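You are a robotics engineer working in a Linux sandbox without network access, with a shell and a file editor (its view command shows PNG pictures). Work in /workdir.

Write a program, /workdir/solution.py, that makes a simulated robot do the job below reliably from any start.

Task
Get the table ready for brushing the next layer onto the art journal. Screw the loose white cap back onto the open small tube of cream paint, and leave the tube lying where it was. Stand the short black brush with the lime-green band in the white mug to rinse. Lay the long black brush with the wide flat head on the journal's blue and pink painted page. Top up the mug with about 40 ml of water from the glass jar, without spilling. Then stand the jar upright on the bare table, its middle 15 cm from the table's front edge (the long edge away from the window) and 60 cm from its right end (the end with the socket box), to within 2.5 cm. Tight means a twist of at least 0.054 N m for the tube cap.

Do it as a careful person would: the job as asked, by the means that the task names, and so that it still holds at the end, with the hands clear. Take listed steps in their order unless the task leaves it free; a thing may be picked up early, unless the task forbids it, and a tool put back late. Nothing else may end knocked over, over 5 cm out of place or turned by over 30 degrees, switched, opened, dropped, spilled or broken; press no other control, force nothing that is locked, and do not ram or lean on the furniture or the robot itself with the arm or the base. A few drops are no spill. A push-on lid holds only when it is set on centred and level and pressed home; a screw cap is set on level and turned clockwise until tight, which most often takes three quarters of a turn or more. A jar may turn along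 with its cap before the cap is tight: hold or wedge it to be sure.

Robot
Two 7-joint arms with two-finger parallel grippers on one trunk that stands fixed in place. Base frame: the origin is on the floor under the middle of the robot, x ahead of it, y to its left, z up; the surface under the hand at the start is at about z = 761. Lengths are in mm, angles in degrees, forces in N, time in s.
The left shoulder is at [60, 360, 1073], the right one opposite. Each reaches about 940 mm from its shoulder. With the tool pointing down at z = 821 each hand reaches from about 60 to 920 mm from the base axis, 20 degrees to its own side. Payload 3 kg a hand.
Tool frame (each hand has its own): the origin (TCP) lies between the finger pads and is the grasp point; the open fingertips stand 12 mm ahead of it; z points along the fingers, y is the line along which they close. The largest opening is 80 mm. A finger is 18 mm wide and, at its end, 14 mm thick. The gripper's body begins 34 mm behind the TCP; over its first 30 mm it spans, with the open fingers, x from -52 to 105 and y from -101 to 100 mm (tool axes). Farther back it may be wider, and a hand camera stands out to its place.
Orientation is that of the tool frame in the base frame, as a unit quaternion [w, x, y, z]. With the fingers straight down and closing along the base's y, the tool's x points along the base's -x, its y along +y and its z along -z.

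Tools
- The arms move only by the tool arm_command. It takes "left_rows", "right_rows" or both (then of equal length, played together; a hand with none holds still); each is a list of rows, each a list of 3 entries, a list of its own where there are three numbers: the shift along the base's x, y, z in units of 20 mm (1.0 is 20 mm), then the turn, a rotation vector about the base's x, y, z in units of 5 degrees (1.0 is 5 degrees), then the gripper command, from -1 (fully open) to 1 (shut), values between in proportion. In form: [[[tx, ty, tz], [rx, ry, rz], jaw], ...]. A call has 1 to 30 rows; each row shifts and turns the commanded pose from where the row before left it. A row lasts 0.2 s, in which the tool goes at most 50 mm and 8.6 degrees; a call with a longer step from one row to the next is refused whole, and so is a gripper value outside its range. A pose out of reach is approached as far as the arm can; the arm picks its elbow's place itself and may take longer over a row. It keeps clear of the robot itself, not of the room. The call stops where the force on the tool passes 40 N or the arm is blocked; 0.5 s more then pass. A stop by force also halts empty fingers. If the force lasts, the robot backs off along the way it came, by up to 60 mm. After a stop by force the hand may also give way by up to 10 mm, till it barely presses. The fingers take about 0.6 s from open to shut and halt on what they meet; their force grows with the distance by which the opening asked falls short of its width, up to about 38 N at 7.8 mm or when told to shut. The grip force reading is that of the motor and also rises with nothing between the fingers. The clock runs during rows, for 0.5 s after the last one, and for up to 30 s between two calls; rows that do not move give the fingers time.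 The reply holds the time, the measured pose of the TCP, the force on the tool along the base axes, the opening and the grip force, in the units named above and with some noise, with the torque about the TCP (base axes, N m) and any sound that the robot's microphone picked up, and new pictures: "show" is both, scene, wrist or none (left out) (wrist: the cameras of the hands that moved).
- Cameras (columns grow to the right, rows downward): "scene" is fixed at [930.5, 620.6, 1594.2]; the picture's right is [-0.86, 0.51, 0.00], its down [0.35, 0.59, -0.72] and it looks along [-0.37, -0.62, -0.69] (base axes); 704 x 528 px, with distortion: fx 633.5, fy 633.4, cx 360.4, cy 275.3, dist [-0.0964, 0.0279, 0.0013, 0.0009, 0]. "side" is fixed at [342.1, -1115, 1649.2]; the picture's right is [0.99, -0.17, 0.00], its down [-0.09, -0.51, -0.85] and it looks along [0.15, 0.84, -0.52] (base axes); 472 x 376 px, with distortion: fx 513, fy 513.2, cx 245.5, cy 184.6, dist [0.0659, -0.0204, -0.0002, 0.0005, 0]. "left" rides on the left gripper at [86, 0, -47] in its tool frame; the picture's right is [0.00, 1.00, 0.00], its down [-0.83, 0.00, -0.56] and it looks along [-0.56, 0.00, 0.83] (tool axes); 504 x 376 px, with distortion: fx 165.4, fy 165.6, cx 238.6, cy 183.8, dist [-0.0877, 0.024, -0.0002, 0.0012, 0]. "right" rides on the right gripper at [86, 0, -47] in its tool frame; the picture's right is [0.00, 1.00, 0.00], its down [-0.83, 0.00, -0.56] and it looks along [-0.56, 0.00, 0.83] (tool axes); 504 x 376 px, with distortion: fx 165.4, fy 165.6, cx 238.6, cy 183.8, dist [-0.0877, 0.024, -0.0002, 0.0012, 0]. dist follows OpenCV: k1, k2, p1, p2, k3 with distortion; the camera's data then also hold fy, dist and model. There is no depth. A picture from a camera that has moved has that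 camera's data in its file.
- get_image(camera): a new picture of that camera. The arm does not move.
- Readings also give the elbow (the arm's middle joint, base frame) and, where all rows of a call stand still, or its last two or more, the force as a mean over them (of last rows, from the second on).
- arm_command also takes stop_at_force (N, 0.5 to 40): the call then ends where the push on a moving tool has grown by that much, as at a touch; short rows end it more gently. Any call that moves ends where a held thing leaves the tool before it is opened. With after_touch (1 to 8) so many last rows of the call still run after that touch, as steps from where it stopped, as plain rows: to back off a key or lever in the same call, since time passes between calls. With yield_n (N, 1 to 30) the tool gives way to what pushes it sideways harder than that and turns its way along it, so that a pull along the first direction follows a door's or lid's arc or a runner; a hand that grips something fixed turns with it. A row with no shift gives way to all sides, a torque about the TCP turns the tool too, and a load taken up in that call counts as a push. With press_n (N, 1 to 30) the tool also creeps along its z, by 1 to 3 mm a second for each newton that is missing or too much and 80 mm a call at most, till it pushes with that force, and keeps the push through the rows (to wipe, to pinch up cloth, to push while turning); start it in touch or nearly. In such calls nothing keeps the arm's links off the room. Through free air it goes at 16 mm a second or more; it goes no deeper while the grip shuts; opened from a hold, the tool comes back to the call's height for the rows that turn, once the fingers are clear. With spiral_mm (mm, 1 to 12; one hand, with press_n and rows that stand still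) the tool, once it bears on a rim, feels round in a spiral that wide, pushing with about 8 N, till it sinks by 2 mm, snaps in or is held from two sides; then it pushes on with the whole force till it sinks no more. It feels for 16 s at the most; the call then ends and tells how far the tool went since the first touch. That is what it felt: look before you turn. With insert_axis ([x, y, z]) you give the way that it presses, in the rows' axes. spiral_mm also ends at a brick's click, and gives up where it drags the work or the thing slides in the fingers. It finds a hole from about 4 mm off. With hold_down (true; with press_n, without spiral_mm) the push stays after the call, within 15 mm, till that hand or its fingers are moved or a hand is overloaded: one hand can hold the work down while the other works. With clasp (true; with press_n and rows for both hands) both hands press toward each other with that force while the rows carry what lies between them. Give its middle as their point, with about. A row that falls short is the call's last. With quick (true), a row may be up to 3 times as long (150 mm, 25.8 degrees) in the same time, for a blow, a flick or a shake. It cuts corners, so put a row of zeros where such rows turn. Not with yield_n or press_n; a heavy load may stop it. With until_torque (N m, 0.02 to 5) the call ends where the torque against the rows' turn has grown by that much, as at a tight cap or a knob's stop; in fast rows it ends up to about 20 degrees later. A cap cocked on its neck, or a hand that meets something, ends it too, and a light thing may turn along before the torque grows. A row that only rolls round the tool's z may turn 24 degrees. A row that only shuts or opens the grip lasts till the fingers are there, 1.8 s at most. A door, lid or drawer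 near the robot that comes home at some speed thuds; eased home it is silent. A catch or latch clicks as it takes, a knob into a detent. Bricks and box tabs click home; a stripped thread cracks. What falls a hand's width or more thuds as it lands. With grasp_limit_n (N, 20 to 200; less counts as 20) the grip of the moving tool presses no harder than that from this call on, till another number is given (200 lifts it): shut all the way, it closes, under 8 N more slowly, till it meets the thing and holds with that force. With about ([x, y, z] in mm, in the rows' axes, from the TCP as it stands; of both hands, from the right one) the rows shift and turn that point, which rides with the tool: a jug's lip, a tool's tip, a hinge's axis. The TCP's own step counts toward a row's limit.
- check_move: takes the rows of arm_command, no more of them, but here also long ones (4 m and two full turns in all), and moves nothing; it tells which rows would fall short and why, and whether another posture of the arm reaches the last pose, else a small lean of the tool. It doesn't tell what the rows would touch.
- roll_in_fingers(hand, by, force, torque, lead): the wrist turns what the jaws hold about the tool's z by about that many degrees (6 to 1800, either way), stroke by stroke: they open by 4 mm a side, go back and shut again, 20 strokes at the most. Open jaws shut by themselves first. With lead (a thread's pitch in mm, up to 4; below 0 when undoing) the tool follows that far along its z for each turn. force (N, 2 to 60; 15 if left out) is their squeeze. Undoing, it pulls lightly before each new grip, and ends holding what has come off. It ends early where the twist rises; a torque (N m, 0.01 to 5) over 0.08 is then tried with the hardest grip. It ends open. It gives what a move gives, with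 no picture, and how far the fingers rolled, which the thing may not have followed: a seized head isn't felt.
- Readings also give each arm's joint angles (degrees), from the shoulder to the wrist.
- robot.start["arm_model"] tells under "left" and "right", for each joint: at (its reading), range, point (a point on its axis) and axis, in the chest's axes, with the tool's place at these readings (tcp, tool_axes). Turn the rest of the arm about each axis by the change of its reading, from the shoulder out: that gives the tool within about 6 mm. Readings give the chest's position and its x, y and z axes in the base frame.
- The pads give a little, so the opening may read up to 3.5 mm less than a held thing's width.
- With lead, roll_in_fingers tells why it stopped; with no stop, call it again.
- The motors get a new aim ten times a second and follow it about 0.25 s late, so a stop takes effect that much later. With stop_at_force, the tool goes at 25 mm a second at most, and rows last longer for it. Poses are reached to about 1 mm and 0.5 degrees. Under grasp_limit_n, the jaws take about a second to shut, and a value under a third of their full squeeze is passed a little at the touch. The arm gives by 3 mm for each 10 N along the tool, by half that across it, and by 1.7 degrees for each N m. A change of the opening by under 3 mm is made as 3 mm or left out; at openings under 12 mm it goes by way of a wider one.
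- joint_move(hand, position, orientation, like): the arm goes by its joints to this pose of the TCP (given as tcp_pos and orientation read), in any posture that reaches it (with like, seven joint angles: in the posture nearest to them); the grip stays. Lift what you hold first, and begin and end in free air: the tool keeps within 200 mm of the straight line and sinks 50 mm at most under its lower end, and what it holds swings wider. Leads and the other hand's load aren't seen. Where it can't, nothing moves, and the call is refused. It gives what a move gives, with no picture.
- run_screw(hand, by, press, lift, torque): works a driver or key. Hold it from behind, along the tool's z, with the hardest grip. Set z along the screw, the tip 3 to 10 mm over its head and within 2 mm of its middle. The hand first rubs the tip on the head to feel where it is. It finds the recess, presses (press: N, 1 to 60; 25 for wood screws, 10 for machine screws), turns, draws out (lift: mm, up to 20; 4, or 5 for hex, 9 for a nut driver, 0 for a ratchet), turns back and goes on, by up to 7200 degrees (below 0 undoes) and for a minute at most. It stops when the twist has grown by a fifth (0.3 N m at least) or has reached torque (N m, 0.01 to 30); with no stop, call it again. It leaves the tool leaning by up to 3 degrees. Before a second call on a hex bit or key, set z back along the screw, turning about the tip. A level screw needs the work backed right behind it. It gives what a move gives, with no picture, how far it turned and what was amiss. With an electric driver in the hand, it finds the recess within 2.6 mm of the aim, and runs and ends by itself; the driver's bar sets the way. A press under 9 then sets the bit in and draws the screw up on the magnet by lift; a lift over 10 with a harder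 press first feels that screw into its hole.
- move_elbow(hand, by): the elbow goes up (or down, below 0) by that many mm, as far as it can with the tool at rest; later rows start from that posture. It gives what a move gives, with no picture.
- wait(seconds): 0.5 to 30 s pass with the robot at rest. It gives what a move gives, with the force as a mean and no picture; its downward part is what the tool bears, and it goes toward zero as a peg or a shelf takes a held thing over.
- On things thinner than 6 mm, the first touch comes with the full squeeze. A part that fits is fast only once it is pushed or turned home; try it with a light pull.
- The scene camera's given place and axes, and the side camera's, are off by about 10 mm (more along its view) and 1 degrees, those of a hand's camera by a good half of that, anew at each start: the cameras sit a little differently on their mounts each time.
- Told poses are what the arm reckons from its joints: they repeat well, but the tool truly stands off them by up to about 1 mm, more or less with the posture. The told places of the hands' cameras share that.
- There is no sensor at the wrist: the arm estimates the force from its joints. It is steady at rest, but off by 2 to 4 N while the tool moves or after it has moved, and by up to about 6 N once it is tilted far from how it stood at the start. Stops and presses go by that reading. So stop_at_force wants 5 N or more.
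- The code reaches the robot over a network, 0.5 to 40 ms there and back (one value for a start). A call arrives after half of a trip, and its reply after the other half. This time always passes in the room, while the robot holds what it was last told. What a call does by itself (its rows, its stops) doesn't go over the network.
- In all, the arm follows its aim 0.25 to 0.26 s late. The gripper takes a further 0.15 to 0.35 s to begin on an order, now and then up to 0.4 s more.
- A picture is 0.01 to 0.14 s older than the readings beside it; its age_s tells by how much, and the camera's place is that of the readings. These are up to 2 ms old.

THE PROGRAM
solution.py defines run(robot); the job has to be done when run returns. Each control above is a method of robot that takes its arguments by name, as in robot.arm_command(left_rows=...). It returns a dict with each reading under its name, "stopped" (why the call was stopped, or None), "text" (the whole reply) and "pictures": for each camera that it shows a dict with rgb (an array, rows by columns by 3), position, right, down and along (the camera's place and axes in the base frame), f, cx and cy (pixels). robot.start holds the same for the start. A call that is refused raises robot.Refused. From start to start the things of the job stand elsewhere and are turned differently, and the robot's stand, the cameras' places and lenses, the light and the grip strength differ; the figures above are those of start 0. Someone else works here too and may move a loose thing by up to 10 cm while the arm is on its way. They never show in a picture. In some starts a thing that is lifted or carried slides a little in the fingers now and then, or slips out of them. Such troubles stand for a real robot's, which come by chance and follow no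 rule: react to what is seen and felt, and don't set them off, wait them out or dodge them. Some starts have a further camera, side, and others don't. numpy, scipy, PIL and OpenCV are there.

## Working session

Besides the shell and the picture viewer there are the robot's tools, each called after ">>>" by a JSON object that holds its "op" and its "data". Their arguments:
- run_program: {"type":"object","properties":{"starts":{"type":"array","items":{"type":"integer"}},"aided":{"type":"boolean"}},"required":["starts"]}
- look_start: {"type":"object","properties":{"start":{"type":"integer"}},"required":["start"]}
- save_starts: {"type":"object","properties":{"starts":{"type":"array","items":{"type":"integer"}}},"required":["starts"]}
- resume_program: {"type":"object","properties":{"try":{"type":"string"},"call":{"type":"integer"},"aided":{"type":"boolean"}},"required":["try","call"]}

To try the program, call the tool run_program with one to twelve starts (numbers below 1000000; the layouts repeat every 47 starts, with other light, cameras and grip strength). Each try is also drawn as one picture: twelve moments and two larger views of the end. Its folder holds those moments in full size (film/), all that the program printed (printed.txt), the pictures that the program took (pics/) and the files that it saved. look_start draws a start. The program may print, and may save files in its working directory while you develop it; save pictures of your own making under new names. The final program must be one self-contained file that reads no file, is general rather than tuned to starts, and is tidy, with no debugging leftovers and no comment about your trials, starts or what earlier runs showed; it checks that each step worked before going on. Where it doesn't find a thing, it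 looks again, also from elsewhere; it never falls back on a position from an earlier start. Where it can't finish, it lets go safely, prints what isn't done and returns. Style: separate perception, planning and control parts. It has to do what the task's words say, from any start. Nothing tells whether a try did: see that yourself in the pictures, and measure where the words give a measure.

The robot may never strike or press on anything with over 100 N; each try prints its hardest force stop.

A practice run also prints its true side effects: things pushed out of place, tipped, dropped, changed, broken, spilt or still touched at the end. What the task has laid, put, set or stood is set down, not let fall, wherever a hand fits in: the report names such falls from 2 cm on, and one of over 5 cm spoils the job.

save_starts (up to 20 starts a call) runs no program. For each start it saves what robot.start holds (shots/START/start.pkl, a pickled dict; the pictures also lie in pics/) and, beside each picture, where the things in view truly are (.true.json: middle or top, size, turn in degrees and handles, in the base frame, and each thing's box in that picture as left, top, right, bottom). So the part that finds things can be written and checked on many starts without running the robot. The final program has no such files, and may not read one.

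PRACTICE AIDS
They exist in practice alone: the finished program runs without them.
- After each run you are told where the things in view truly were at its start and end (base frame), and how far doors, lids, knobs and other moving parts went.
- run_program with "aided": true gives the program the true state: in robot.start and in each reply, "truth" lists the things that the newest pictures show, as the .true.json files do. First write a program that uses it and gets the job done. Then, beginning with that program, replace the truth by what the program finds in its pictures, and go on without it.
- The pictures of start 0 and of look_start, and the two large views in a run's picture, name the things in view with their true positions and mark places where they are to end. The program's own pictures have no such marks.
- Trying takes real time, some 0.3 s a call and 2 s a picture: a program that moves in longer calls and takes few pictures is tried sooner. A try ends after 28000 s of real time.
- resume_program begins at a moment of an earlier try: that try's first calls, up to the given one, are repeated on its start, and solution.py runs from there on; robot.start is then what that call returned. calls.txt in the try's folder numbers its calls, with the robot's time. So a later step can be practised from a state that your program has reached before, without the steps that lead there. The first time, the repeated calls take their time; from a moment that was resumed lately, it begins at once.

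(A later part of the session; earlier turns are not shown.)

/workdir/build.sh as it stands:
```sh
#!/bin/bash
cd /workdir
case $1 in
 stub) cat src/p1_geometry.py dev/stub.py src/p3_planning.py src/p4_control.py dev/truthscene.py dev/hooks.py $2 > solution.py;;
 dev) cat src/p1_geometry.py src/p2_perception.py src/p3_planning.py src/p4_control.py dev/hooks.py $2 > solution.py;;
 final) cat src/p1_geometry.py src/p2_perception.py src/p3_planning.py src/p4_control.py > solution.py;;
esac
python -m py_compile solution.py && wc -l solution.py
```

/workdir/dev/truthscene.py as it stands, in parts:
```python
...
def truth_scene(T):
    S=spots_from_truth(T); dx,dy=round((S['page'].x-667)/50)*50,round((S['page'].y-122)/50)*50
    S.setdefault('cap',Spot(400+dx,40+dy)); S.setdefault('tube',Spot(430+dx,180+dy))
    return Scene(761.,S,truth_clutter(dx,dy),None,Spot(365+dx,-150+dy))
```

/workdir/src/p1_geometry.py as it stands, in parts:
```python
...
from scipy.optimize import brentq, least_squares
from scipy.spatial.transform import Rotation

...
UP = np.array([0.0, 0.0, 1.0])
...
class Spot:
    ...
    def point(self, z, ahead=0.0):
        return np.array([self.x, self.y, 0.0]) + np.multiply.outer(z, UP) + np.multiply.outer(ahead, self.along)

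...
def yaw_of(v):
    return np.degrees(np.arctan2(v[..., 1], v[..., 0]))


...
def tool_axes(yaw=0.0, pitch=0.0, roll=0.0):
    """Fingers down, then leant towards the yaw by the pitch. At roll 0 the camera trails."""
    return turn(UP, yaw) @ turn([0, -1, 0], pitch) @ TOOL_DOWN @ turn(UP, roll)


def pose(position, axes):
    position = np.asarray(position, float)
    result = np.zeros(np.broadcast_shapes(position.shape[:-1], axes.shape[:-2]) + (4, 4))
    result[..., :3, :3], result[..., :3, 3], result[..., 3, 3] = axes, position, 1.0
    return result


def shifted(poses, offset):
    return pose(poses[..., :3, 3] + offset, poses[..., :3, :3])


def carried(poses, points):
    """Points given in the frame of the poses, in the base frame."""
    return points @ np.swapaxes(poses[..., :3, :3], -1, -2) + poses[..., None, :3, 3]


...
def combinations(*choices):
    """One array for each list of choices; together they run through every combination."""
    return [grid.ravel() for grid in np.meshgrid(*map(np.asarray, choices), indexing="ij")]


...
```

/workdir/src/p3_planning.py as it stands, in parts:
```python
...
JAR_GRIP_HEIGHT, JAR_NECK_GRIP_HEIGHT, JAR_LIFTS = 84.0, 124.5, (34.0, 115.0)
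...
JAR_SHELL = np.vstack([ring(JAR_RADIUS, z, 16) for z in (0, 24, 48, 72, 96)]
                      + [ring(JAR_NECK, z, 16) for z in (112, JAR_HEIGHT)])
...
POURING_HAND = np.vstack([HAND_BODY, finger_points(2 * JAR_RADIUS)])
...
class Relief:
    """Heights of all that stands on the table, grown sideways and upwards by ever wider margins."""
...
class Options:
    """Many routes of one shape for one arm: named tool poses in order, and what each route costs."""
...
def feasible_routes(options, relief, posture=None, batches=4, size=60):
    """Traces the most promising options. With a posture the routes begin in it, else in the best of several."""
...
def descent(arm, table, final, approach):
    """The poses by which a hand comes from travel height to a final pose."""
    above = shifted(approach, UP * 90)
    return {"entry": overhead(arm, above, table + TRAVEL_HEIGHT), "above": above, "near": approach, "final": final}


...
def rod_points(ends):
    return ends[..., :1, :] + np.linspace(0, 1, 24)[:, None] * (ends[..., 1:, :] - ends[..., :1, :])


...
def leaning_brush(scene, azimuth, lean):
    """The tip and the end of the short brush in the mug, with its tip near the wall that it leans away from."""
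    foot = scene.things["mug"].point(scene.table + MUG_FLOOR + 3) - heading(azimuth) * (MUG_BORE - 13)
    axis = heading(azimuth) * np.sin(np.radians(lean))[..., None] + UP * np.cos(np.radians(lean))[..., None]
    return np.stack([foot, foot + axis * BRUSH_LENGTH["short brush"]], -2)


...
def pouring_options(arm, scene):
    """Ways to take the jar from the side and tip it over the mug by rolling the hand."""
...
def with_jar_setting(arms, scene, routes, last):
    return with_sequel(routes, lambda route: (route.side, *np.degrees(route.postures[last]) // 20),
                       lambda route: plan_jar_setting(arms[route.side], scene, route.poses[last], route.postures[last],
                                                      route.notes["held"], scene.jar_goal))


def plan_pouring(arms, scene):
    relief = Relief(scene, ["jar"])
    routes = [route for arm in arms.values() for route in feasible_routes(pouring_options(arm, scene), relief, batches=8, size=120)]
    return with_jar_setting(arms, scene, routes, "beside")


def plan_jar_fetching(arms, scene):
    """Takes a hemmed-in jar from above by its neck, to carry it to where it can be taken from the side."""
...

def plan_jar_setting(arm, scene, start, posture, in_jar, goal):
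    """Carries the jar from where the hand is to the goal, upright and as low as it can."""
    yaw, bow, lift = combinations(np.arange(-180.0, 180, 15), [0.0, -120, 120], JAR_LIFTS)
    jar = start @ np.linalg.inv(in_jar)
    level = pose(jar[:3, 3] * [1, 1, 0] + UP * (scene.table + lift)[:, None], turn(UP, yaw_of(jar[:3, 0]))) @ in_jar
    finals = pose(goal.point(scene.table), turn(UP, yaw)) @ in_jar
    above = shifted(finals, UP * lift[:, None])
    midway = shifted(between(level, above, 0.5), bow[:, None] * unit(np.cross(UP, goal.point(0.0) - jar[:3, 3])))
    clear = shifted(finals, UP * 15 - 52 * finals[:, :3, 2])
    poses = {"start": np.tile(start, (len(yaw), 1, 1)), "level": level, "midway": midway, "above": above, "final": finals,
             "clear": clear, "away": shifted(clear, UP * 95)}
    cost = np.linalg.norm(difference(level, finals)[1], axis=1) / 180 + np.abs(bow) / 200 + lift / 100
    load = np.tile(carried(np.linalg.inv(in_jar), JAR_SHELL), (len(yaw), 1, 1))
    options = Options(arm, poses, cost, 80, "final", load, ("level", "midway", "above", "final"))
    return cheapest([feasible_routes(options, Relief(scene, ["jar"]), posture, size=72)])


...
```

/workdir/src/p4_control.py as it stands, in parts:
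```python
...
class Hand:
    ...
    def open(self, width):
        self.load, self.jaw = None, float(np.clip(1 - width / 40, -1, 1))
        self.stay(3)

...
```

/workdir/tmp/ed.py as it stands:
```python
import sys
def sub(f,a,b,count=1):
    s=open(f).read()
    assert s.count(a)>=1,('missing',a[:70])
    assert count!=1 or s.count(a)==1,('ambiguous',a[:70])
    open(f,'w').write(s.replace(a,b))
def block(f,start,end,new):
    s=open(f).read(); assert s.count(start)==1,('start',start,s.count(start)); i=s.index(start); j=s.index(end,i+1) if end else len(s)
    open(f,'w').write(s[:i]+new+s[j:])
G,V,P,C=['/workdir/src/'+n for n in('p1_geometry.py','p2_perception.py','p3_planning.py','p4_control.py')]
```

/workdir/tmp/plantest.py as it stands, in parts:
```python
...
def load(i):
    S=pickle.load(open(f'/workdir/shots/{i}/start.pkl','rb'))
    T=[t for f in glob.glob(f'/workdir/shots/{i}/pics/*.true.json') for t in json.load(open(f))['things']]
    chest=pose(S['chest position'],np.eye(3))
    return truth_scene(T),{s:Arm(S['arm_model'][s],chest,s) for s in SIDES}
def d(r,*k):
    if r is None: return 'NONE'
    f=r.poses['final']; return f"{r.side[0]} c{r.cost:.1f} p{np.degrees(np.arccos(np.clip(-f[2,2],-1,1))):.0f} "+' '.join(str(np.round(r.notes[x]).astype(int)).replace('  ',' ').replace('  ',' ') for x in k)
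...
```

```bash
cd /workdir && sed -n 345,396p src/p3_planning.py; sed -i 's/return Scene(761.,S,truth_clutter(dx,dy),None,Spot(365+dx,-150+dy))/return Scene(761.,S,truth_clutter(dx,dy),jar_goal=Spot(365+dx,-150+dy))/' dev/truthscene.py; export OMP_NUM_THREADS=1 OPENBLAS_NUM_THREADS=1; (python tmp/plantest.py $(seq 0 16) > tmp/o1 2>&1 &  python tmp/plantest.py $(seq 17 33) > tmp/o2 2>&1; wait); cat tmp/o1 tmp/o2
```

```text
def tube_options(arm, poses, cost):
    crimp = np.tile([[TUBE_GRIP_AHEAD + TUBE_LENGTH / 2, y, 0] for y in (-26, 0, 26)], (len(cost), 1, 1))
    return Options(arm, poses, cost, 66, "final", crimp, ("lifted", "turned", "tipped", "shown"))


def plan_tube_grip(arm, scene):
    """Takes the tube and holds it neck up over the bare table, the fingers towards the other arm."""
    x, y, height, yaw, round_about = combinations([60.0, 20, 100], [0.0, 60, 120], [150.0, 175, 200], [-90.0, -75, -105], [0, 1])
    shown = pose(np.stack([scene.jar_goal.x + x, y, scene.table + height], -1), tool_axes(yaw, 90))
    grips = np.tile(tube_grip(scene, scene.things["tube"]), (len(x), 1, 1))
    near = shifted(grips, UP * 55)
    turned, tipped, cost = tube_transfer(near, shown, round_about)
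    poses = descent(arm, scene.table, grips, near) | {"lifted": near, "turned": turned, "tipped": tipped, "shown": shown}
    cost = cost + np.abs(x - 60) / 80 + np.abs(y - 40) / 150 + (height - 150) / 60 + np.abs(yaw + 90) / 30
    return cheapest([feasible_routes(tube_options(arm, poses, cost), Relief(scene, ["tube"]))])


def plan_tube_return(arm, scene, start, posture, home):
    starts, finals = np.tile(start, (2, 1, 1)), np.tile(tube_grip(scene, home), (2, 1, 1))
    near = shifted(finals, UP * 55)
    turned, tipped, cost = tube_transfer(near, starts, np.arange(2))
    poses = {"start": starts, "tipped": tipped, "turned": turned, "near": near, "final": finals}
    return cheapest([feasible_routes(tube_options(arm, poses, cost), Relief(scene, ["tube"]), posture)])


def brush_grip(scene, name, shape):
    """Pinches of a lying brush, one for each row of shape: distance from the tip, pitch, roll, cant and skew.

    Also gives where the brush's tip and end then are in the tool frame, and the way to a close journal edge.
    """
    brush, length, radius = scene.things[name], BRUSH_LENGTH[name], BRUSH_RADIUS[name]
    reach, pitch, roll, cant, skew = shape.T
    page = scene.things["page"]
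    floor = scene.table + PAGE_HEIGHT * on_page(page, brush.point(0.0))
    opening = brush_opening(np.abs(skew).max())
    axes = turn(brush.along, cant) @ tool_axes(brush.yaw, pitch, roll)
    lowest = (finger_points(opening) @ np.swapaxes(axes, 1, 2))[..., 2].min(1)
    upward = turn(brush.along, cant) @ UP
    position = brush.point(floor + radius, length / 2 - reach) + upward * ((0.8 - radius - lowest) / upward[:, 2])[:, None]
    held = carried(np.linalg.inv(pose(position, axes)), brush.point(floor + radius, [length / 2, -length / 2]))
    outward = heading(brush.yaw + 90) * np.sign((page.point(0.0) - position) @ heading(brush.yaw + 90))[:, None]
    along, gaps = combinations([-FINGER_HALF_WIDTH, FINGER_HALF_WIDTH], np.arange(0, 30, 0.25))
    blocked = on_page(page, position[:, None] + along[:, None] * brush.along + gaps[:, None] * outward[:, None])
    slack = np.where(blocked & (floor == scene.table), gaps, np.inf).min(1) - FINGER_THICKNESS - radius
    squeeze = (opening / 2 - radius - 0.45 * slack).clip(0, opening / 2 - radius + 0.5)
    return pose(position - outward * squeeze[:, None], turn(UP, skew) @ axes), held, outward * (squeeze > 2)[:, None]


def brush_opening(skew):
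    return 22.0 + 0.4 * abs(skew)
0 r c0.0 p0 |l c0.6 p8 |l c0.5 p8 |lime l c0.8 p0 [152 0 0 0 0]|l c0.8 p64 60 31 az0.0|wide r c0.0 p0 [110 0 0 0 0]|pour r c4.8 p90 [ 90 1 -15 30] 12 34 14s
1 r c0.0 p0 |l c0.6 p8 |l c0.5 p8 |lime r c1.0 p0 [152 0 0 0 0]|r c1.0 p64 90 31 az0.2|wide r c0.0 p0 [110 0 0 0 0]|pour r c4.7 p76 [76 1 15 30] 12 34 14s
2 r c0.3 p0 |l c0.6 p8 |l c0.5 p8 |lime l c0.8 p0 [152 0 0 0 0]|l c0.8 p64 30 31 az0.0|wide r c0.0 p0 [110 0 0 0 0]|pour r c4.5 p83 [ 83 -1 -15 30] -12 34 30s
3 r c0.0 p0 |l c0.6 p8 |l c0.5 p8 |lime r c1.8 p12 [152 12 180 0 0]|r c1.5 p62 90 24 az0.0|wide l c0.0 p0 [110 0 0 0 0]|pour r c4.8 p76 [76 1 15 30] 12 34 15s
4 r c0.0 p0 |l c0.6 p8 |l c0.5 p8 |lime l c1.0 p0 [152 0 0 0 0]|l c1.0 p69 60 31 az0.0|wide r c0.2 p12 [110 -12 0 0 0]|pour r c4.4 p90 [ 90 -1 -15 30] -12 34 18s
5 r c0.0 p0 |l c0.6 p8 |l c0.5 p8 |lime l c1.9 p12 [152 12 0 0 0]|l c1.6 p67 60 24 az0.0|wide r c0.0 p0 [110 0 0 0 0]|pour l c4.6 p90 [90 1 15 30] 12 34 15s
6 r c0.0 p0 |l c0.8 p8 |l c0.7 p8 |lime r c0.7 p0 [152 0 0 0 0]|r c0.7 p59 30 31 az0.0|wide r c0.7 p12 [ 85 -12 0 0 0]|pour l c4.8 p76 [76 1 15 30] 12 34 20s
7 r c0.0 p0 |l c0.6 p8 |l c0.5 p8 |lime l c1.1 p12 [152 12 0 0 0]|l c0.9 p65 90 31 az0.0|wide r c0.7 p12 [ 85 -12 180 0 0]|pour r c4.4 p90 [90 1 15 30] 12 34 8s
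8 r c0.3 p0 |l c0.6 p8 |l c0.5 p8 |lime r c1.1 p12 [152 12 0 0 0]|r c0.9 p52 60 31 az0.3|wide r c0.0 p0 [110 0 0 0 0]|pour r c4.8 p76 [76 1 15 30] 12 34 16s
9 r c0.0 p0 |l c0.6 p8 |l c0.5 p8 |lime r c0.8 p0 [152 0 0 0 0]|r c0.8 p60 90 31 az0.0|wide r c0.0 p0 [110 0 0 0 0]|pour r c4.7 p83 [83 1 15 30] 12 34 15s
10 r c0.0 p0 |l c0.6 p8 |l c0.5 p8 |lime l c1.0 p0 [152 0 0 0 0]|l c1.0 p69 60 31 az0.0|wide r c0.0 p0 [110 0 0 0 0]|pour r c4.7 p76 [76 1 15 30] 12 34 16s
11 r c0.5 p0 |l c0.6 p8 |l c0.5 p8 |lime NONE|aside r c3.2 p13 [ 90 -12 0 5 20]|lime l c2.3 p22 [152 22 180 0 0]|l c1.2 p56 60 31 az0.1|wide r c0.0 p0 [110 0 0 0 0]|pour r c4.7 p76 [ 76 -1 -15 30] -12 34 16s
12 r c0.5 p0 |l c0.6 p8 |l c0.5 p8 |lime r c2.0 p12 [152 12 180 0 0]|r c1.8 p58 90 31 az1.1|wide r c0.0 p0 [110 0 0 0 0]|pour r c4.7 p76 [76 1 15 30] 12 34 15s
13 r c0.0 p0 |l c0.6 p8 |l c0.5 p8 |lime l c1.4 p12 [152 12 0 0 0]|l c1.2 p58 60 31 az0.5|wide l c0.0 p0 [110 0 0 0 0]|pour r c5.0 p90 [ 90 1 -45 30] 12 34 23s
14 r c0.0 p0 |l c0.6 p8 |l c0.5 p8 |lime l c0.8 p0 [152 0 0 0 0]|l c0.8 p64 60 31 az0.0|wide r c0.0 p0 [110 0 0 0 0]|pour r c4.8 p90 [ 90 1 -30 30] 12 34 22s
15 r c0.0 p0 |l c0.6 p8 |l c0.5 p8 |lime l c0.9 p0 [152 0 0 0 0]|l c0.9 p59 30 31 az0.2|wide r c0.0 p0 [110 0 0 0 0]|pour r c4.8 p83 [83 1 30 30] 12 34 25s
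16 r c0.0 p0 |l c0.7 p8 |l c0.5 p8 |lime NONE|aside l c9.1 p37 [ 90 -37 0 5 -48]|lime l c0.7 p0 [152 0 0 0 0]|l c0.7 p59 30 31 az0.0|wide r c2.9 p14 [135 12 0 6 0]|pour r c4.6 p76 [ 76 1 -30 30] 12 34 14s
17 r c0.3 p0 |l c0.6 p8 |l c0.5 p8 |lime r c0.8 p0 [152 0 0 0 0]|r c0.8 p60 120 31 az0.0|wide r c2.3 p12 [ 60 -12 180 0 0]|pour r c4.7 p83 [83 1 30 30] 12 34 9s
18 r c0.0 p0 |l c0.8 p8 |l c0.7 p8 |lime r c0.8 p0 [152 0 0 0 0]|r c0.8 p60 90 31 az0.0|wide r c1.5 p0 [85 0 0 0 20]|pour r c4.5 p90 [90 1 30 30] 12 34 10s
19 r c0.0 p0 |l c0.6 p8 |l c0.5 p8 |lime r c0.8 p12 [152 12 180 0 0]|r c0.6 p52 120 31 az0.0|wide l c0.0 p0 [110 0 0 0 0]|pour r c4.6 p90 [90 1 30 30] 12 34 14s
20 r c0.0 p0 |l c0.6 p8 |l c0.5 p8 |lime NONE|aside r c4.3 p12 [ 30 -12 0 0 20]|lime l c1.9 p12 [152 12 0 0 0]|l c1.7 p67 60 24 az0.0|wide r c0.0 p0 [110 0 0 0 0]|pour r c4.8 p90 [ 90 1 -15 30] 12 34 19s
21 r c0.0 p0 |l c0.6 p8 |l c0.5 p8 |lime l c0.7 p0 [152 0 0 0 0]|l c0.7 p59 30 31 az0.0|wide r c1.6 p7 [110 0 0 -6 0]|pour l c4.4 p76 [76 1 15 30] 12 34 19s
22 r c0.0 p0 |l c0.6 p8 |l c0.5 p8 |lime l c0.8 p0 [152 0 0 0 0]|l c0.8 p64 60 31 az0.0|wide r c0.2 p12 [110 12 0 0 0]|pour r c4.8 p76 [76 1 15 30] 12 34 16s
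23 r c0.0 p0 |l c0.6 p8 |l c0.5 p8 |lime r c0.9 p0 [152 0 0 0 0]|r c0.9 p64 60 31 az0.0|wide l c0.0 p0 [110 0 0 0 0]|pour r c4.8 p76 [76 1 15 30] 12 34 20s
24 r c0.0 p0 |l c0.6 p8 |l c0.5 p8 |lime r c1.4 p12 [152 12 180 0 0]|r c1.2 p58 90 31 az0.5|wide r c3.1 p22 [ 85 -22 0 0 20]|pour r c4.7 p76 [76 1 15 30] 12 34 12s
25 r c0.0 p0 |l c0.6 p8 |l c0.5 p8 |lime r c1.0 p0 [152 0 0 0 0]|r c1.0 p69 120 31 az0.0|wide r c2.3 p22 [135 22 180 0 -20]|pour r c4.6 p90 [90 1 30 30] 12 34 10s
26 r c0.0 p0 |l c0.8 p8 |l c0.7 p8 |lime r c0.9 p0 [152 0 0 0 0]|r c0.9 p64 90 31 az0.0|wide r c2.4 p14 [ 85 -12 0 6 0]|pour r c4.7 p76 [76 1 15 30] 12 34 16s
27 r c0.0 p0 |l c0.6 p8 |l c0.5 p8 |lime r c0.9 p0 [152 0 0 0 0]|r c0.9 p64 120 31 az0.0|wide l c0.0 p0 [110 0 0 0 0]|pour r c4.6 p90 [90 1 30 30] 12 34 20s
28 r c0.0 p0 |l c0.8 p8 |l c0.7 p8 |lime r c0.8 p0 [152 0 0 0 0]|r c0.8 p60 90 31 az0.0|wide r c0.5 p0 [135 0 0 0 0]|pour r c4.5 p90 [90 1 30 30] 12 34 12s
29 r c0.3 p0 |l c0.6 p8 |l c0.5 p8 |lime r c0.8 p0 [152 0 0 0 0]|r c0.8 p59 90 31 az0.1|wide r c0.5 p0 [135 0 0 0 0]|pour r c4.9 p76 [76 1 30 30] 12 34 13s
30 r c0.0 p0 |l c0.8 p8 |l c0.5 p8 |lime NONE|aside l c13.7 p37 [ 50 -37 0 -5 60]|lime l c0.7 p0 [152 0 0 0 0]|l c0.7 p59 330 31 az0.0|wide l c1.5 p12 [135 12 0 0 0]|pour NONE|fetch NONE|r c4.6 p76 [ 76 1 -30 30] 12 34 37s
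31 r c0.0 p0 |l c0.6 p8 |l c0.5 p8 |lime r c3.6 p12 [152 12 180 0 0]|r c3.4 p69 60 11 az0.0|wide r c1.3 p22 [135 22 180 0 0]|pour r c4.7 p90 [ 90 1 -15 30] 12 34 13s
32 r c0.0 p0 |l c0.6 p8 |l c0.5 p8 |lime l c0.7 p0 [152 0 0 0 0]|l c0.7 p59 30 31 az0.0|wide r c0.0 p0 [110 0 0 0 0]|pour r c4.7 p76 [ 76 1 -30 30] 12 34 16s
33 r c0.0 p0 |l c0.6 p8 |l c0.5 p8 |lime r c0.8 p0 [152 0 0 0 0]|r c0.8 p60 90 31 az0.0|wide r c0.0 p0 [110 0 0 0 0]|pour r c4.7 p76 [76 1 15 30] 12 34 12s
```

```bash
cd /workdir && export OMP_NUM_THREADS=1 OPENBLAS_NUM_THREADS=1; cat > tmp/t1.py <<'E'
import sys; sys.argv=sys.argv[:1]
exec(open('/workdir/tmp/plantest.py').read())
for i in range(34):
    sc,arms=load(i)
    print(i,{k[:5]:(round(v.x),round(v.y),round(v.yaw)) for k,v in sc.things.items() if k not in('cap','tube')},round(arms['left'].shoulder[0]))
E
python tmp/t1.py; ls shots/30/pics
```

```text
0 {'short': (643, 29, 1), 'mug': (899, 92, 80), 'long ': (834, -215, 156), 'page': (667, 122, 1), 'jar': (872, -33, 0)} 60
1 {'short': (693, -21, 1), 'mug': (921, -110, 130), 'long ': (610, -291, 15), 'page': (717, 72, 1), 'jar': (866, -231, 0)} 60
2 {'short': (643, -21, 1), 'mug': (858, -20, 1), 'long ': (539, -252, 52), 'page': (667, 72, 1), 'jar': (689, -269, 0)} 60
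3 {'short': (790, -184, 97), 'mug': (895, 20, 3), 'long ': (621, -135, 6), 'page': (667, 122, 1), 'jar': (908, -140, 0)} 60
4 {'short': (643, 29, 1), 'mug': (898, 22, 167), 'long ': (864, -189, 162), 'page': (667, 122, 1), 'jar': (638, -153, 0)} 60
5 {'short': (643, 29, 1), 'mug': (928, 38, 175), 'long ': (744, -224, 153), 'page': (667, 122, 1), 'jar': (843, -72, 0)} 60
6 {'short': (693, -71, 1), 'mug': (867, -92, -10), 'long ': (908, -290, -173), 'page': (717, 22, 1), 'jar': (673, -259, 0)} 60
7 {'short': (693, 29, 1), 'mug': (909, -14, 182), 'long ': (891, -199, 180), 'page': (717, 122, 1), 'jar': (943, -128, 0)} 60
8 {'short': (714, -34, 2), 'mug': (899, -112, 109), 'long ': (622, -260, -21), 'page': (667, 72, 1), 'jar': (772, -284, 0)} 60
9 {'short': (711, -258, 23), 'mug': (867, -42, -10), 'long ': (655, -191, 0), 'page': (717, 72, 1), 'jar': (940, -167, 0)} 60
10 {'short': (693, -21, 1), 'mug': (867, -42, -10), 'long ': (768, -219, -170), 'page': (717, 72, 1), 'jar': (952, -262, 0)} 60
11 {'short': (861, -156, -175), 'mug': (915, -8, -89), 'long ': (631, -292, 23), 'page': (667, 22, 1), 'jar': (818, -267, 0)} 60
12 {'short': (643, -71, 1), 'mug': (927, -102, 80), 'long ': (631, -252, 18), 'page': (667, 22, 1), 'jar': (831, -275, 0)} 60
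13 {'short': (693, 29, 1), 'mug': (876, -32, 245), 'long ': (655, -141, 0), 'page': (717, 122, 1), 'jar': (884, -241, 0)} 60
14 {'short': (643, 29, 1), 'mug': (882, 42, 253), 'long ': (653, -195, 10), 'page': (667, 122, 1), 'jar': (854, -111, 0)} 60
15 {'short': (643, 29, 1), 'mug': (817, 8, -10), 'long ': (666, -223, 171), 'page': (667, 122, 1), 'jar': (935, -212, 0)} 60
16 {'short': (927, 255, -98), 'mug': (817, 108, -10), 'long ': (702, -215, -161), 'page': (667, 222, 1), 'jar': (888, -105, 0)} 60
17 {'short': (578, -271, 29), 'mug': (817, -42, -10), 'long ': (850, -232, 179), 'page': (667, 72, 1), 'jar': (865, -161, 0)} 60
18 {'short': (667, -236, -10), 'mug': (867, -92, -10), 'long ': (868, -302, -170), 'page': (717, 22, 1), 'jar': (867, -190, 0)} 60
19 {'short': (772, -188, 108), 'mug': (843, 18, 90), 'long ': (567, -161, 22), 'page': (667, 122, 1), 'jar': (918, -114, 0)} 60
20 {'short': (818, -185, 167), 'mug': (930, 41, 183), 'long ': (637, -206, -53), 'page': (667, 122, 1), 'jar': (817, -90, 0)} 60
21 {'short': (643, 29, 1), 'mug': (817, 8, -10), 'long ': (716, -253, -2), 'page': (667, 122, 1), 'jar': (805, -147, 0)} 60
22 {'short': (693, 29, 1), 'mug': (867, 8, -10), 'long ': (610, -257, 4), 'page': (717, 122, 1), 'jar': (869, -191, 0)} 60
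23 {'short': (672, 20, -3), 'mug': (889, -86, 211), 'long ': (605, -141, 0), 'page': (667, 122, 1), 'jar': (767, -226, 0)} 60
24 {'short': (693, -21, 1), 'mug': (911, -45, 116), 'long ': (864, -251, 173), 'page': (717, 72, 1), 'jar': (879, -167, 0)} 60
25 {'short': (643, 29, 1), 'mug': (868, 17, 27), 'long ': (852, -186, 105), 'page': (667, 122, 1), 'jar': (945, -138, 0)} 60
26 {'short': (637, -76, 1), 'mug': (912, -139, 101), 'long ': (917, -354, -171), 'page': (717, 22, 1), 'jar': (730, -318, 0)} 60
27 {'short': (643, 29, 1), 'mug': (852, 30, -19), 'long ': (605, -141, 0), 'page': (667, 122, 1), 'jar': (924, -115, 0)} 60
28 {'short': (693, -71, 1), 'mug': (867, -92, -10), 'long ': (806, -280, -3), 'page': (717, 22, 1), 'jar': (867, -190, 0)} 60
29 {'short': (593, -35, 8), 'mug': (817, -42, -10), 'long ': (759, -222, 5), 'page': (667, 72, 1), 'jar': (817, -140, 0)} 60
30 {'short': (942, 193, 94), 'mug': (702, 20, 180), 'long ': (623, -54, 1), 'page': (667, 322, 1), 'jar': (823, -12, 0)} 60
31 {'short': (693, -21, 1), 'mug': (967, -159, 137), 'long ': (655, -191, 0), 'page': (717, 72, 1), 'jar': (696, -280, 0)} 60
32 {'short': (643, 29, 1), 'mug': (817, 8, -10), 'long ': (722, -221, -10), 'page': (667, 122, 1), 'jar': (912, -210, 0)} 60
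33 {'short': (693, -21, 1), 'mug': (867, -42, -10), 'long ': (823, -268, -150), 'page': (717, 72, 1), 'jar': (867, -140, 0)} 60
000_left.json
000_left.png
000_left.true.json
000_right.json
000_right.png
000_right.true.json
000_scene.json
000_scene.png
000_scene.true.json
000_side.json
000_side.png
000_side.true.json
```

View /workdir/shots/30/pics/000_scene.png

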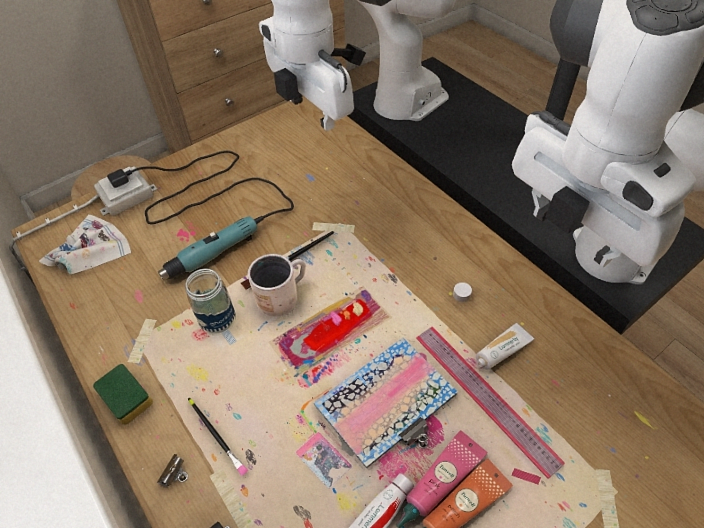

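```bash
cd /workdir && export OMP_NUM_THREADS=1 OPENBLAS_NUM_THREADS=1; cat > tmp/t1.py <<'E'
import sys; sys.argv=sys.argv[:1]
exec(open('/workdir/tmp/plantest.py').read())
sc,arms=load(30)
for k in ('cap','short brush','long brush'): sc.things.pop(k)
print(d(plan_jar_fetching(arms,sc)), d(plan_pouring(arms,sc)))
for az in range(0,360,30):
    sc.standing_brush=leaning_brush(sc,np.array(az*1.),np.array(37.))
    print(az,d(plan_jar_fetching(arms,sc)))
E
python tmp/t1.py
```

```text
r c1.5 p20  NONE
0 l c3.9 p20 
30 r c2.3 p20 
60 r c1.8 p20 
90 r c1.5 p20 
120 r c1.5 p20 
150 l c2.1 p20 
180 l c2.1 p20 
210 l c2.1 p20 
240 l c2.1 p20 
270 l c2.1 p20 
300 l c2.1 p20 
330 NONE
```

```bash
cd /workdir && export OMP_NUM_THREADS=1 OPENBLAS_NUM_THREADS=1; cat > tmp/e.py <<'E'
exec(open('/workdir/tmp/ed.py').read())
block(P,'def plan_pouring(arms, scene):','def plan_jar_setting(','''def pouring_routes(arms, scene, relief, **search):
    return [route for arm in arms.values() for route in feasible_routes(pouring_options(arm, scene), relief, **search)]


def plan_pouring(arms, scene):
    return with_jar_setting(arms, scene, pouring_routes(arms, scene, Relief(scene, ["jar"]), batches=8, size=120), "beside")


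def fetching_routes(arms, scene, relief):
    """Ways to take a hemmed-in jar from above by its neck, to carry it to where it can be taken from the side."""
    jar, routes = scene.things["jar"].point(scene.table), []
    for arm in arms.values():
        swerve, pitch, lift = combinations(np.arange(-90.0, 91, 30), [20.0, 35, 50], JAR_LIFTS)
        axes = tool_axes(yaw_of(jar - arm.shoulder) + swerve, pitch)
        in_jar, grips = pose(UP * JAR_NECK_GRIP_HEIGHT, axes), pose(jar + UP * JAR_NECK_GRIP_HEIGHT, axes)
        poses = descent(arm, scene.table, grips, shifted(grips, UP * 45)) | {"lifted": shifted(grips, UP * lift[:, None])}
        routes += feasible_routes(Options(arm, poses, np.abs(swerve) / 90 + lift / 100, 80, "final", notes={"held": in_jar}), relief)
    return routes


def plan_jar_fetching(arms, scene):
    return with_jar_setting(arms, scene, fetching_routes(arms, scene, Relief(scene, ["jar"])), "lifted")


def leaning_costs(scene, routes, count):
    """For each side to which the brush may lean in the mug, the cost of the best jar route that it leaves open."""
    rods = rod_points(leaning_brush(scene, *combinations(np.arange(count) * 360.0 / count, [30.0, 38.0])))[:, 14::3]
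    costs = np.full(count, 30.0)
    for route in sorted(routes, key=lambda route: route.cost):
        if route.cost > min(costs.max(), costs.min() + 4):
            break
        hand_and_jar = np.vstack([POURING_HAND, carried(np.linalg.inv(route.notes["held"]), JAR_SHELL)])
        swept = carried(np.array(list(route.poses.values())), hand_and_jar).reshape(-1, 3)
        gap = cKDTree(swept[swept[:, 2] < scene.table + 220]).query(rods)[0].reshape(count, -1).min(1)
        costs = np.minimum(costs, route.cost + ((55 - gap).clip(0) / 10) ** 2)
    return costs - costs.min()


def rate_leaning_sides(arms, scene, count=12):
    relief = Relief(scene, ["jar", "short brush"])
    routes = pouring_routes(arms, scene, relief, size=300)
    if routes:
        return leaning_costs(scene, routes, count)
    fetched = replace(scene, things=scene.things | {"jar": scene.jar_goal})
    return (leaning_costs(scene, fetching_routes(arms, scene, relief), count)
            + leaning_costs(scene, pouring_routes(arms, fetched, relief, size=300), count))


''')
sub(G,'from scipy.spatial.transform import Rotation','from scipy.spatial import cKDTree\nfrom scipy.spatial.transform import Rotation')
E
python tmp/e.py; (python tmp/plantest.py 0 2 30 > tmp/o1 2>&1 &  python tmp/plantest.py 12 31 16 > tmp/o2 2>&1; wait); cat tmp/o1 tmp/o2; ./build.sh stub
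```

```text
0 r c0.0 p0 |l c0.6 p8 |l c0.5 p8 |lime l c0.8 p0 [152 0 0 0 0]|l c0.8 p64 60 31 az0.0|wide r c0.0 p0 [110 0 0 0 0]|pour r c4.8 p90 [ 90 1 -15 30] 12 34 15s
2 r c0.3 p0 |l c0.6 p8 |l c0.5 p8 |lime l c0.8 p0 [152 0 0 0 0]|l c0.8 p64 30 31 az0.0|wide r c0.0 p0 [110 0 0 0 0]|pour r c4.5 p83 [ 83 -1 -15 30] -12 34 32s
30 r c0.0 p0 |l c0.8 p8 |l c0.5 p8 |lime NONE|aside l c13.7 p37 [ 50 -37 0 -5 60]|lime l c2.2 p12 [152 12 0 0 0]|l c1.9 p47 60 31 az1.4|wide l c1.5 p12 [135 12 0 0 0]|pour NONE|fetch r c1.8 p20 |r c4.9 p90 [ 90 -1 -30 30] -12 34 46s
12 r c0.5 p0 |l c0.6 p8 |l c0.5 p8 |lime r c1.0 p0 [152 0 0 0 0]|r c1.0 p69 90 31 az0.0|wide r c0.0 p0 [110 0 0 0 0]|pour r c4.7 p76 [76 1 15 30] 12 34 16s
31 r c0.0 p0 |l c0.6 p8 |l c0.5 p8 |lime r c3.0 p12 [152 12 180 0 0]|r c2.8 p66 90 17 az0.4|wide r c1.3 p22 [135 22 180 0 0]|pour r c4.7 p90 [ 90 1 -15 30] 12 34 14s
16 r c0.0 p0 |l c0.7 p8 |l c0.5 p8 |lime NONE|aside l c9.1 p37 [ 90 -37 0 5 -48]|lime l c0.7 p0 [152 0 0 0 0]|l c0.7 p59 30 31 az0.0|wide r c2.9 p14 [135 12 0 6 0]|pour r c4.6 p76 [ 76 1 -30 30] 12 34 16s
1430 solution.py
```

>>> {"op": "run_program", "data": {"starts": [5], "aided": true}}

```text
start 5: the program ran to its end; ended at 534 s after 316 calls; force stops 0; side effects: wide brush doesn't lie flat; picture: runs/015_start5/film.png
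truly, at the start (base frame, mm): small cream paint tube middle [430.0, 180.0, 772.0], turned -90.0 degrees; lime-banded brush middle [638.0, 29.0, 766.0], turned 1.0 degrees; rinsing mug middle [912.0, 39.0, 810.0], turned 85.0 degrees; wide flat brush middle [751.0, -228.0, 767.0], turned 153.0 degrees; art journal middle [667.0, 122.0, 766.0], turned -89.0 degrees; water jar middle [843.0, -72.0, 825.0], turned -10.0 degrees; table front top [345.0, 100.0, 760.0], turned -90.0 degrees; ribbon offcut middle [573.0, 371.0, 762.0], its own corners [[555.0, 388.0, 762.0], [579.0, 349.0, 762.0], [591.0, 355.0, 762.0], [568.0, 393.0, 762.0]], 100% lying open; large pink paint tube middle [682.0, 287.0, 774.0], turned -82.0 degrees; large peach paint tube middle [686.0, 340.0, 774.0], turned -90.0 degrees; pink grid ruler middle [524.0, 229.0, 762.0], turned -91.0 degrees; clip lever middle [670.0, 201.0, 777.0], turned to -1.5 degrees (shut -31.0, open 30.0); wide flat brush bristles middle [649.0, -176.0, 766.0], turned to 0.1 degrees (shut -45.0, open 45.0); bulldog clip middle [669.0, 210.0, 769.0], turned -89.0 degrees; tube cap middle [743.0, 258.0, 779.0], turned 100.0 degrees; cream paint dab middle [589.0, -62.0, 765.0], slid to -0.0 (shut 0.0, open 1.0)
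truly, at the end (base frame, mm): small cream paint tube middle [425.0, 180.0, 772.0], turned -90.0 degrees; lime-banded brush middle [940.0, 61.0, 848.0], turned -121.0 degrees; rinsing mug middle [912.0, 39.0, 810.0], turned 85.0 degrees; wide flat brush middle [661.0, 117.0, 777.0], turned 28.0 degrees; art journal middle [667.0, 121.0, 766.0], turned -89.0 degrees; water jar middle [366.0, -150.0, 824.0], turned -31.0 degrees; table front top [345.0, 100.0, 760.0], turned -90.0 degrees; white canvas board middle [562.0, 630.0, 761.0], turned -87.0 degrees; ribbon offcut middle [573.0, 371.0, 762.0], its own corners [[555.0, 388.0, 762.0], [579.0, 349.0, 762.0], [591.0, 355.0, 762.0], [568.0, 393.0, 762.0]], 100% lying open
truly, parts that move: clip lever turns from -31 (shut) to 30 (open) degrees: -1.5 at the start, -31 to -1.4 on the way, -31 at the end; wide flat brush bristles turns from -45 (shut) to 45 (open) degrees: 0.1 at the start, -0.5 to 0.1 on the way, -0.3 at the end; cream paint dab slides from 0 (shut) to 1 (open) mm: -0 at the start, -0 to -0 on the way, -0 at the end; painted page turns from 0 (shut) to 180 (open) degrees: -0 at the start, -0 to -0 on the way, -0 at the end; lime-banded brush bristles turns from -45 (shut) to 45 (open) degrees: 0.1 at the start, -1.8 to 0.1 on the way, 0 at the end; peach paint dab slides from 0 (shut) to 1 (open) mm: -0 at the start, -0 to -0 on the way, -0 at the end; pink paint dab slides from 0 (shut) to 1 (open) mm: -0 at the start, -0 to -0 on the way, -0 at the end; red paint dab slides from 0 (shut) to 1 (open) mm: -0 at the start, -0 to -0 on the way, -0 at the end
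  SOUND 76 heard: thud
  STOP 76 arm_command stopped in row 8 (left hand): the held thing left the tool; the commanded pose is now the measured one
trouble: stopped in row 8 (left hand): the held thing left the tool; the commanded pose is now the measured one
trouble: the tube slipped out of the fingers
  dbg cap [-1.1  0.1 13.9] [ 0.2  0.2 -0.1] 7.1
  STOP 178 roll_in_fingers the twist at the wrist rose to the torque asked for
  dbg roll 462.0 2.4 the twist at the wrist rose to the torque asked for
  dbg short brush left [152.  12.   0.   0.   0.] gap 8.7 [-0.  1.  0.]
  dbg short brush left [152.  12.   0.   0.   0.] gap 8.8 [-0.  1.  0.]
  dbg short brush left [152.  12.   0.   0.   0.] gap 2.0 [-0.  1.  0.]
  dbg stand 60.0 24.0 3.2 4.5
  MOVED lime-banded brush [932.0, 47.0, 856.0] -121.0 -> [940.0, 61.0, 848.0] -121.0 call 225 hands [ 4. 22. 59.] [-582. -577.  255.]
  dbg long brush right [110.   0.   0.   0.   0.] gap 0.4 [ 0.  0. -0.]
  dbg owed 40.0 199.0 left [90.  1. 15. 30.] 12.0 34.0
  dbg owed 0.0 159.0 left [90.  1. 15. 30.] 12.0 34.0
all done
cpu 28
```

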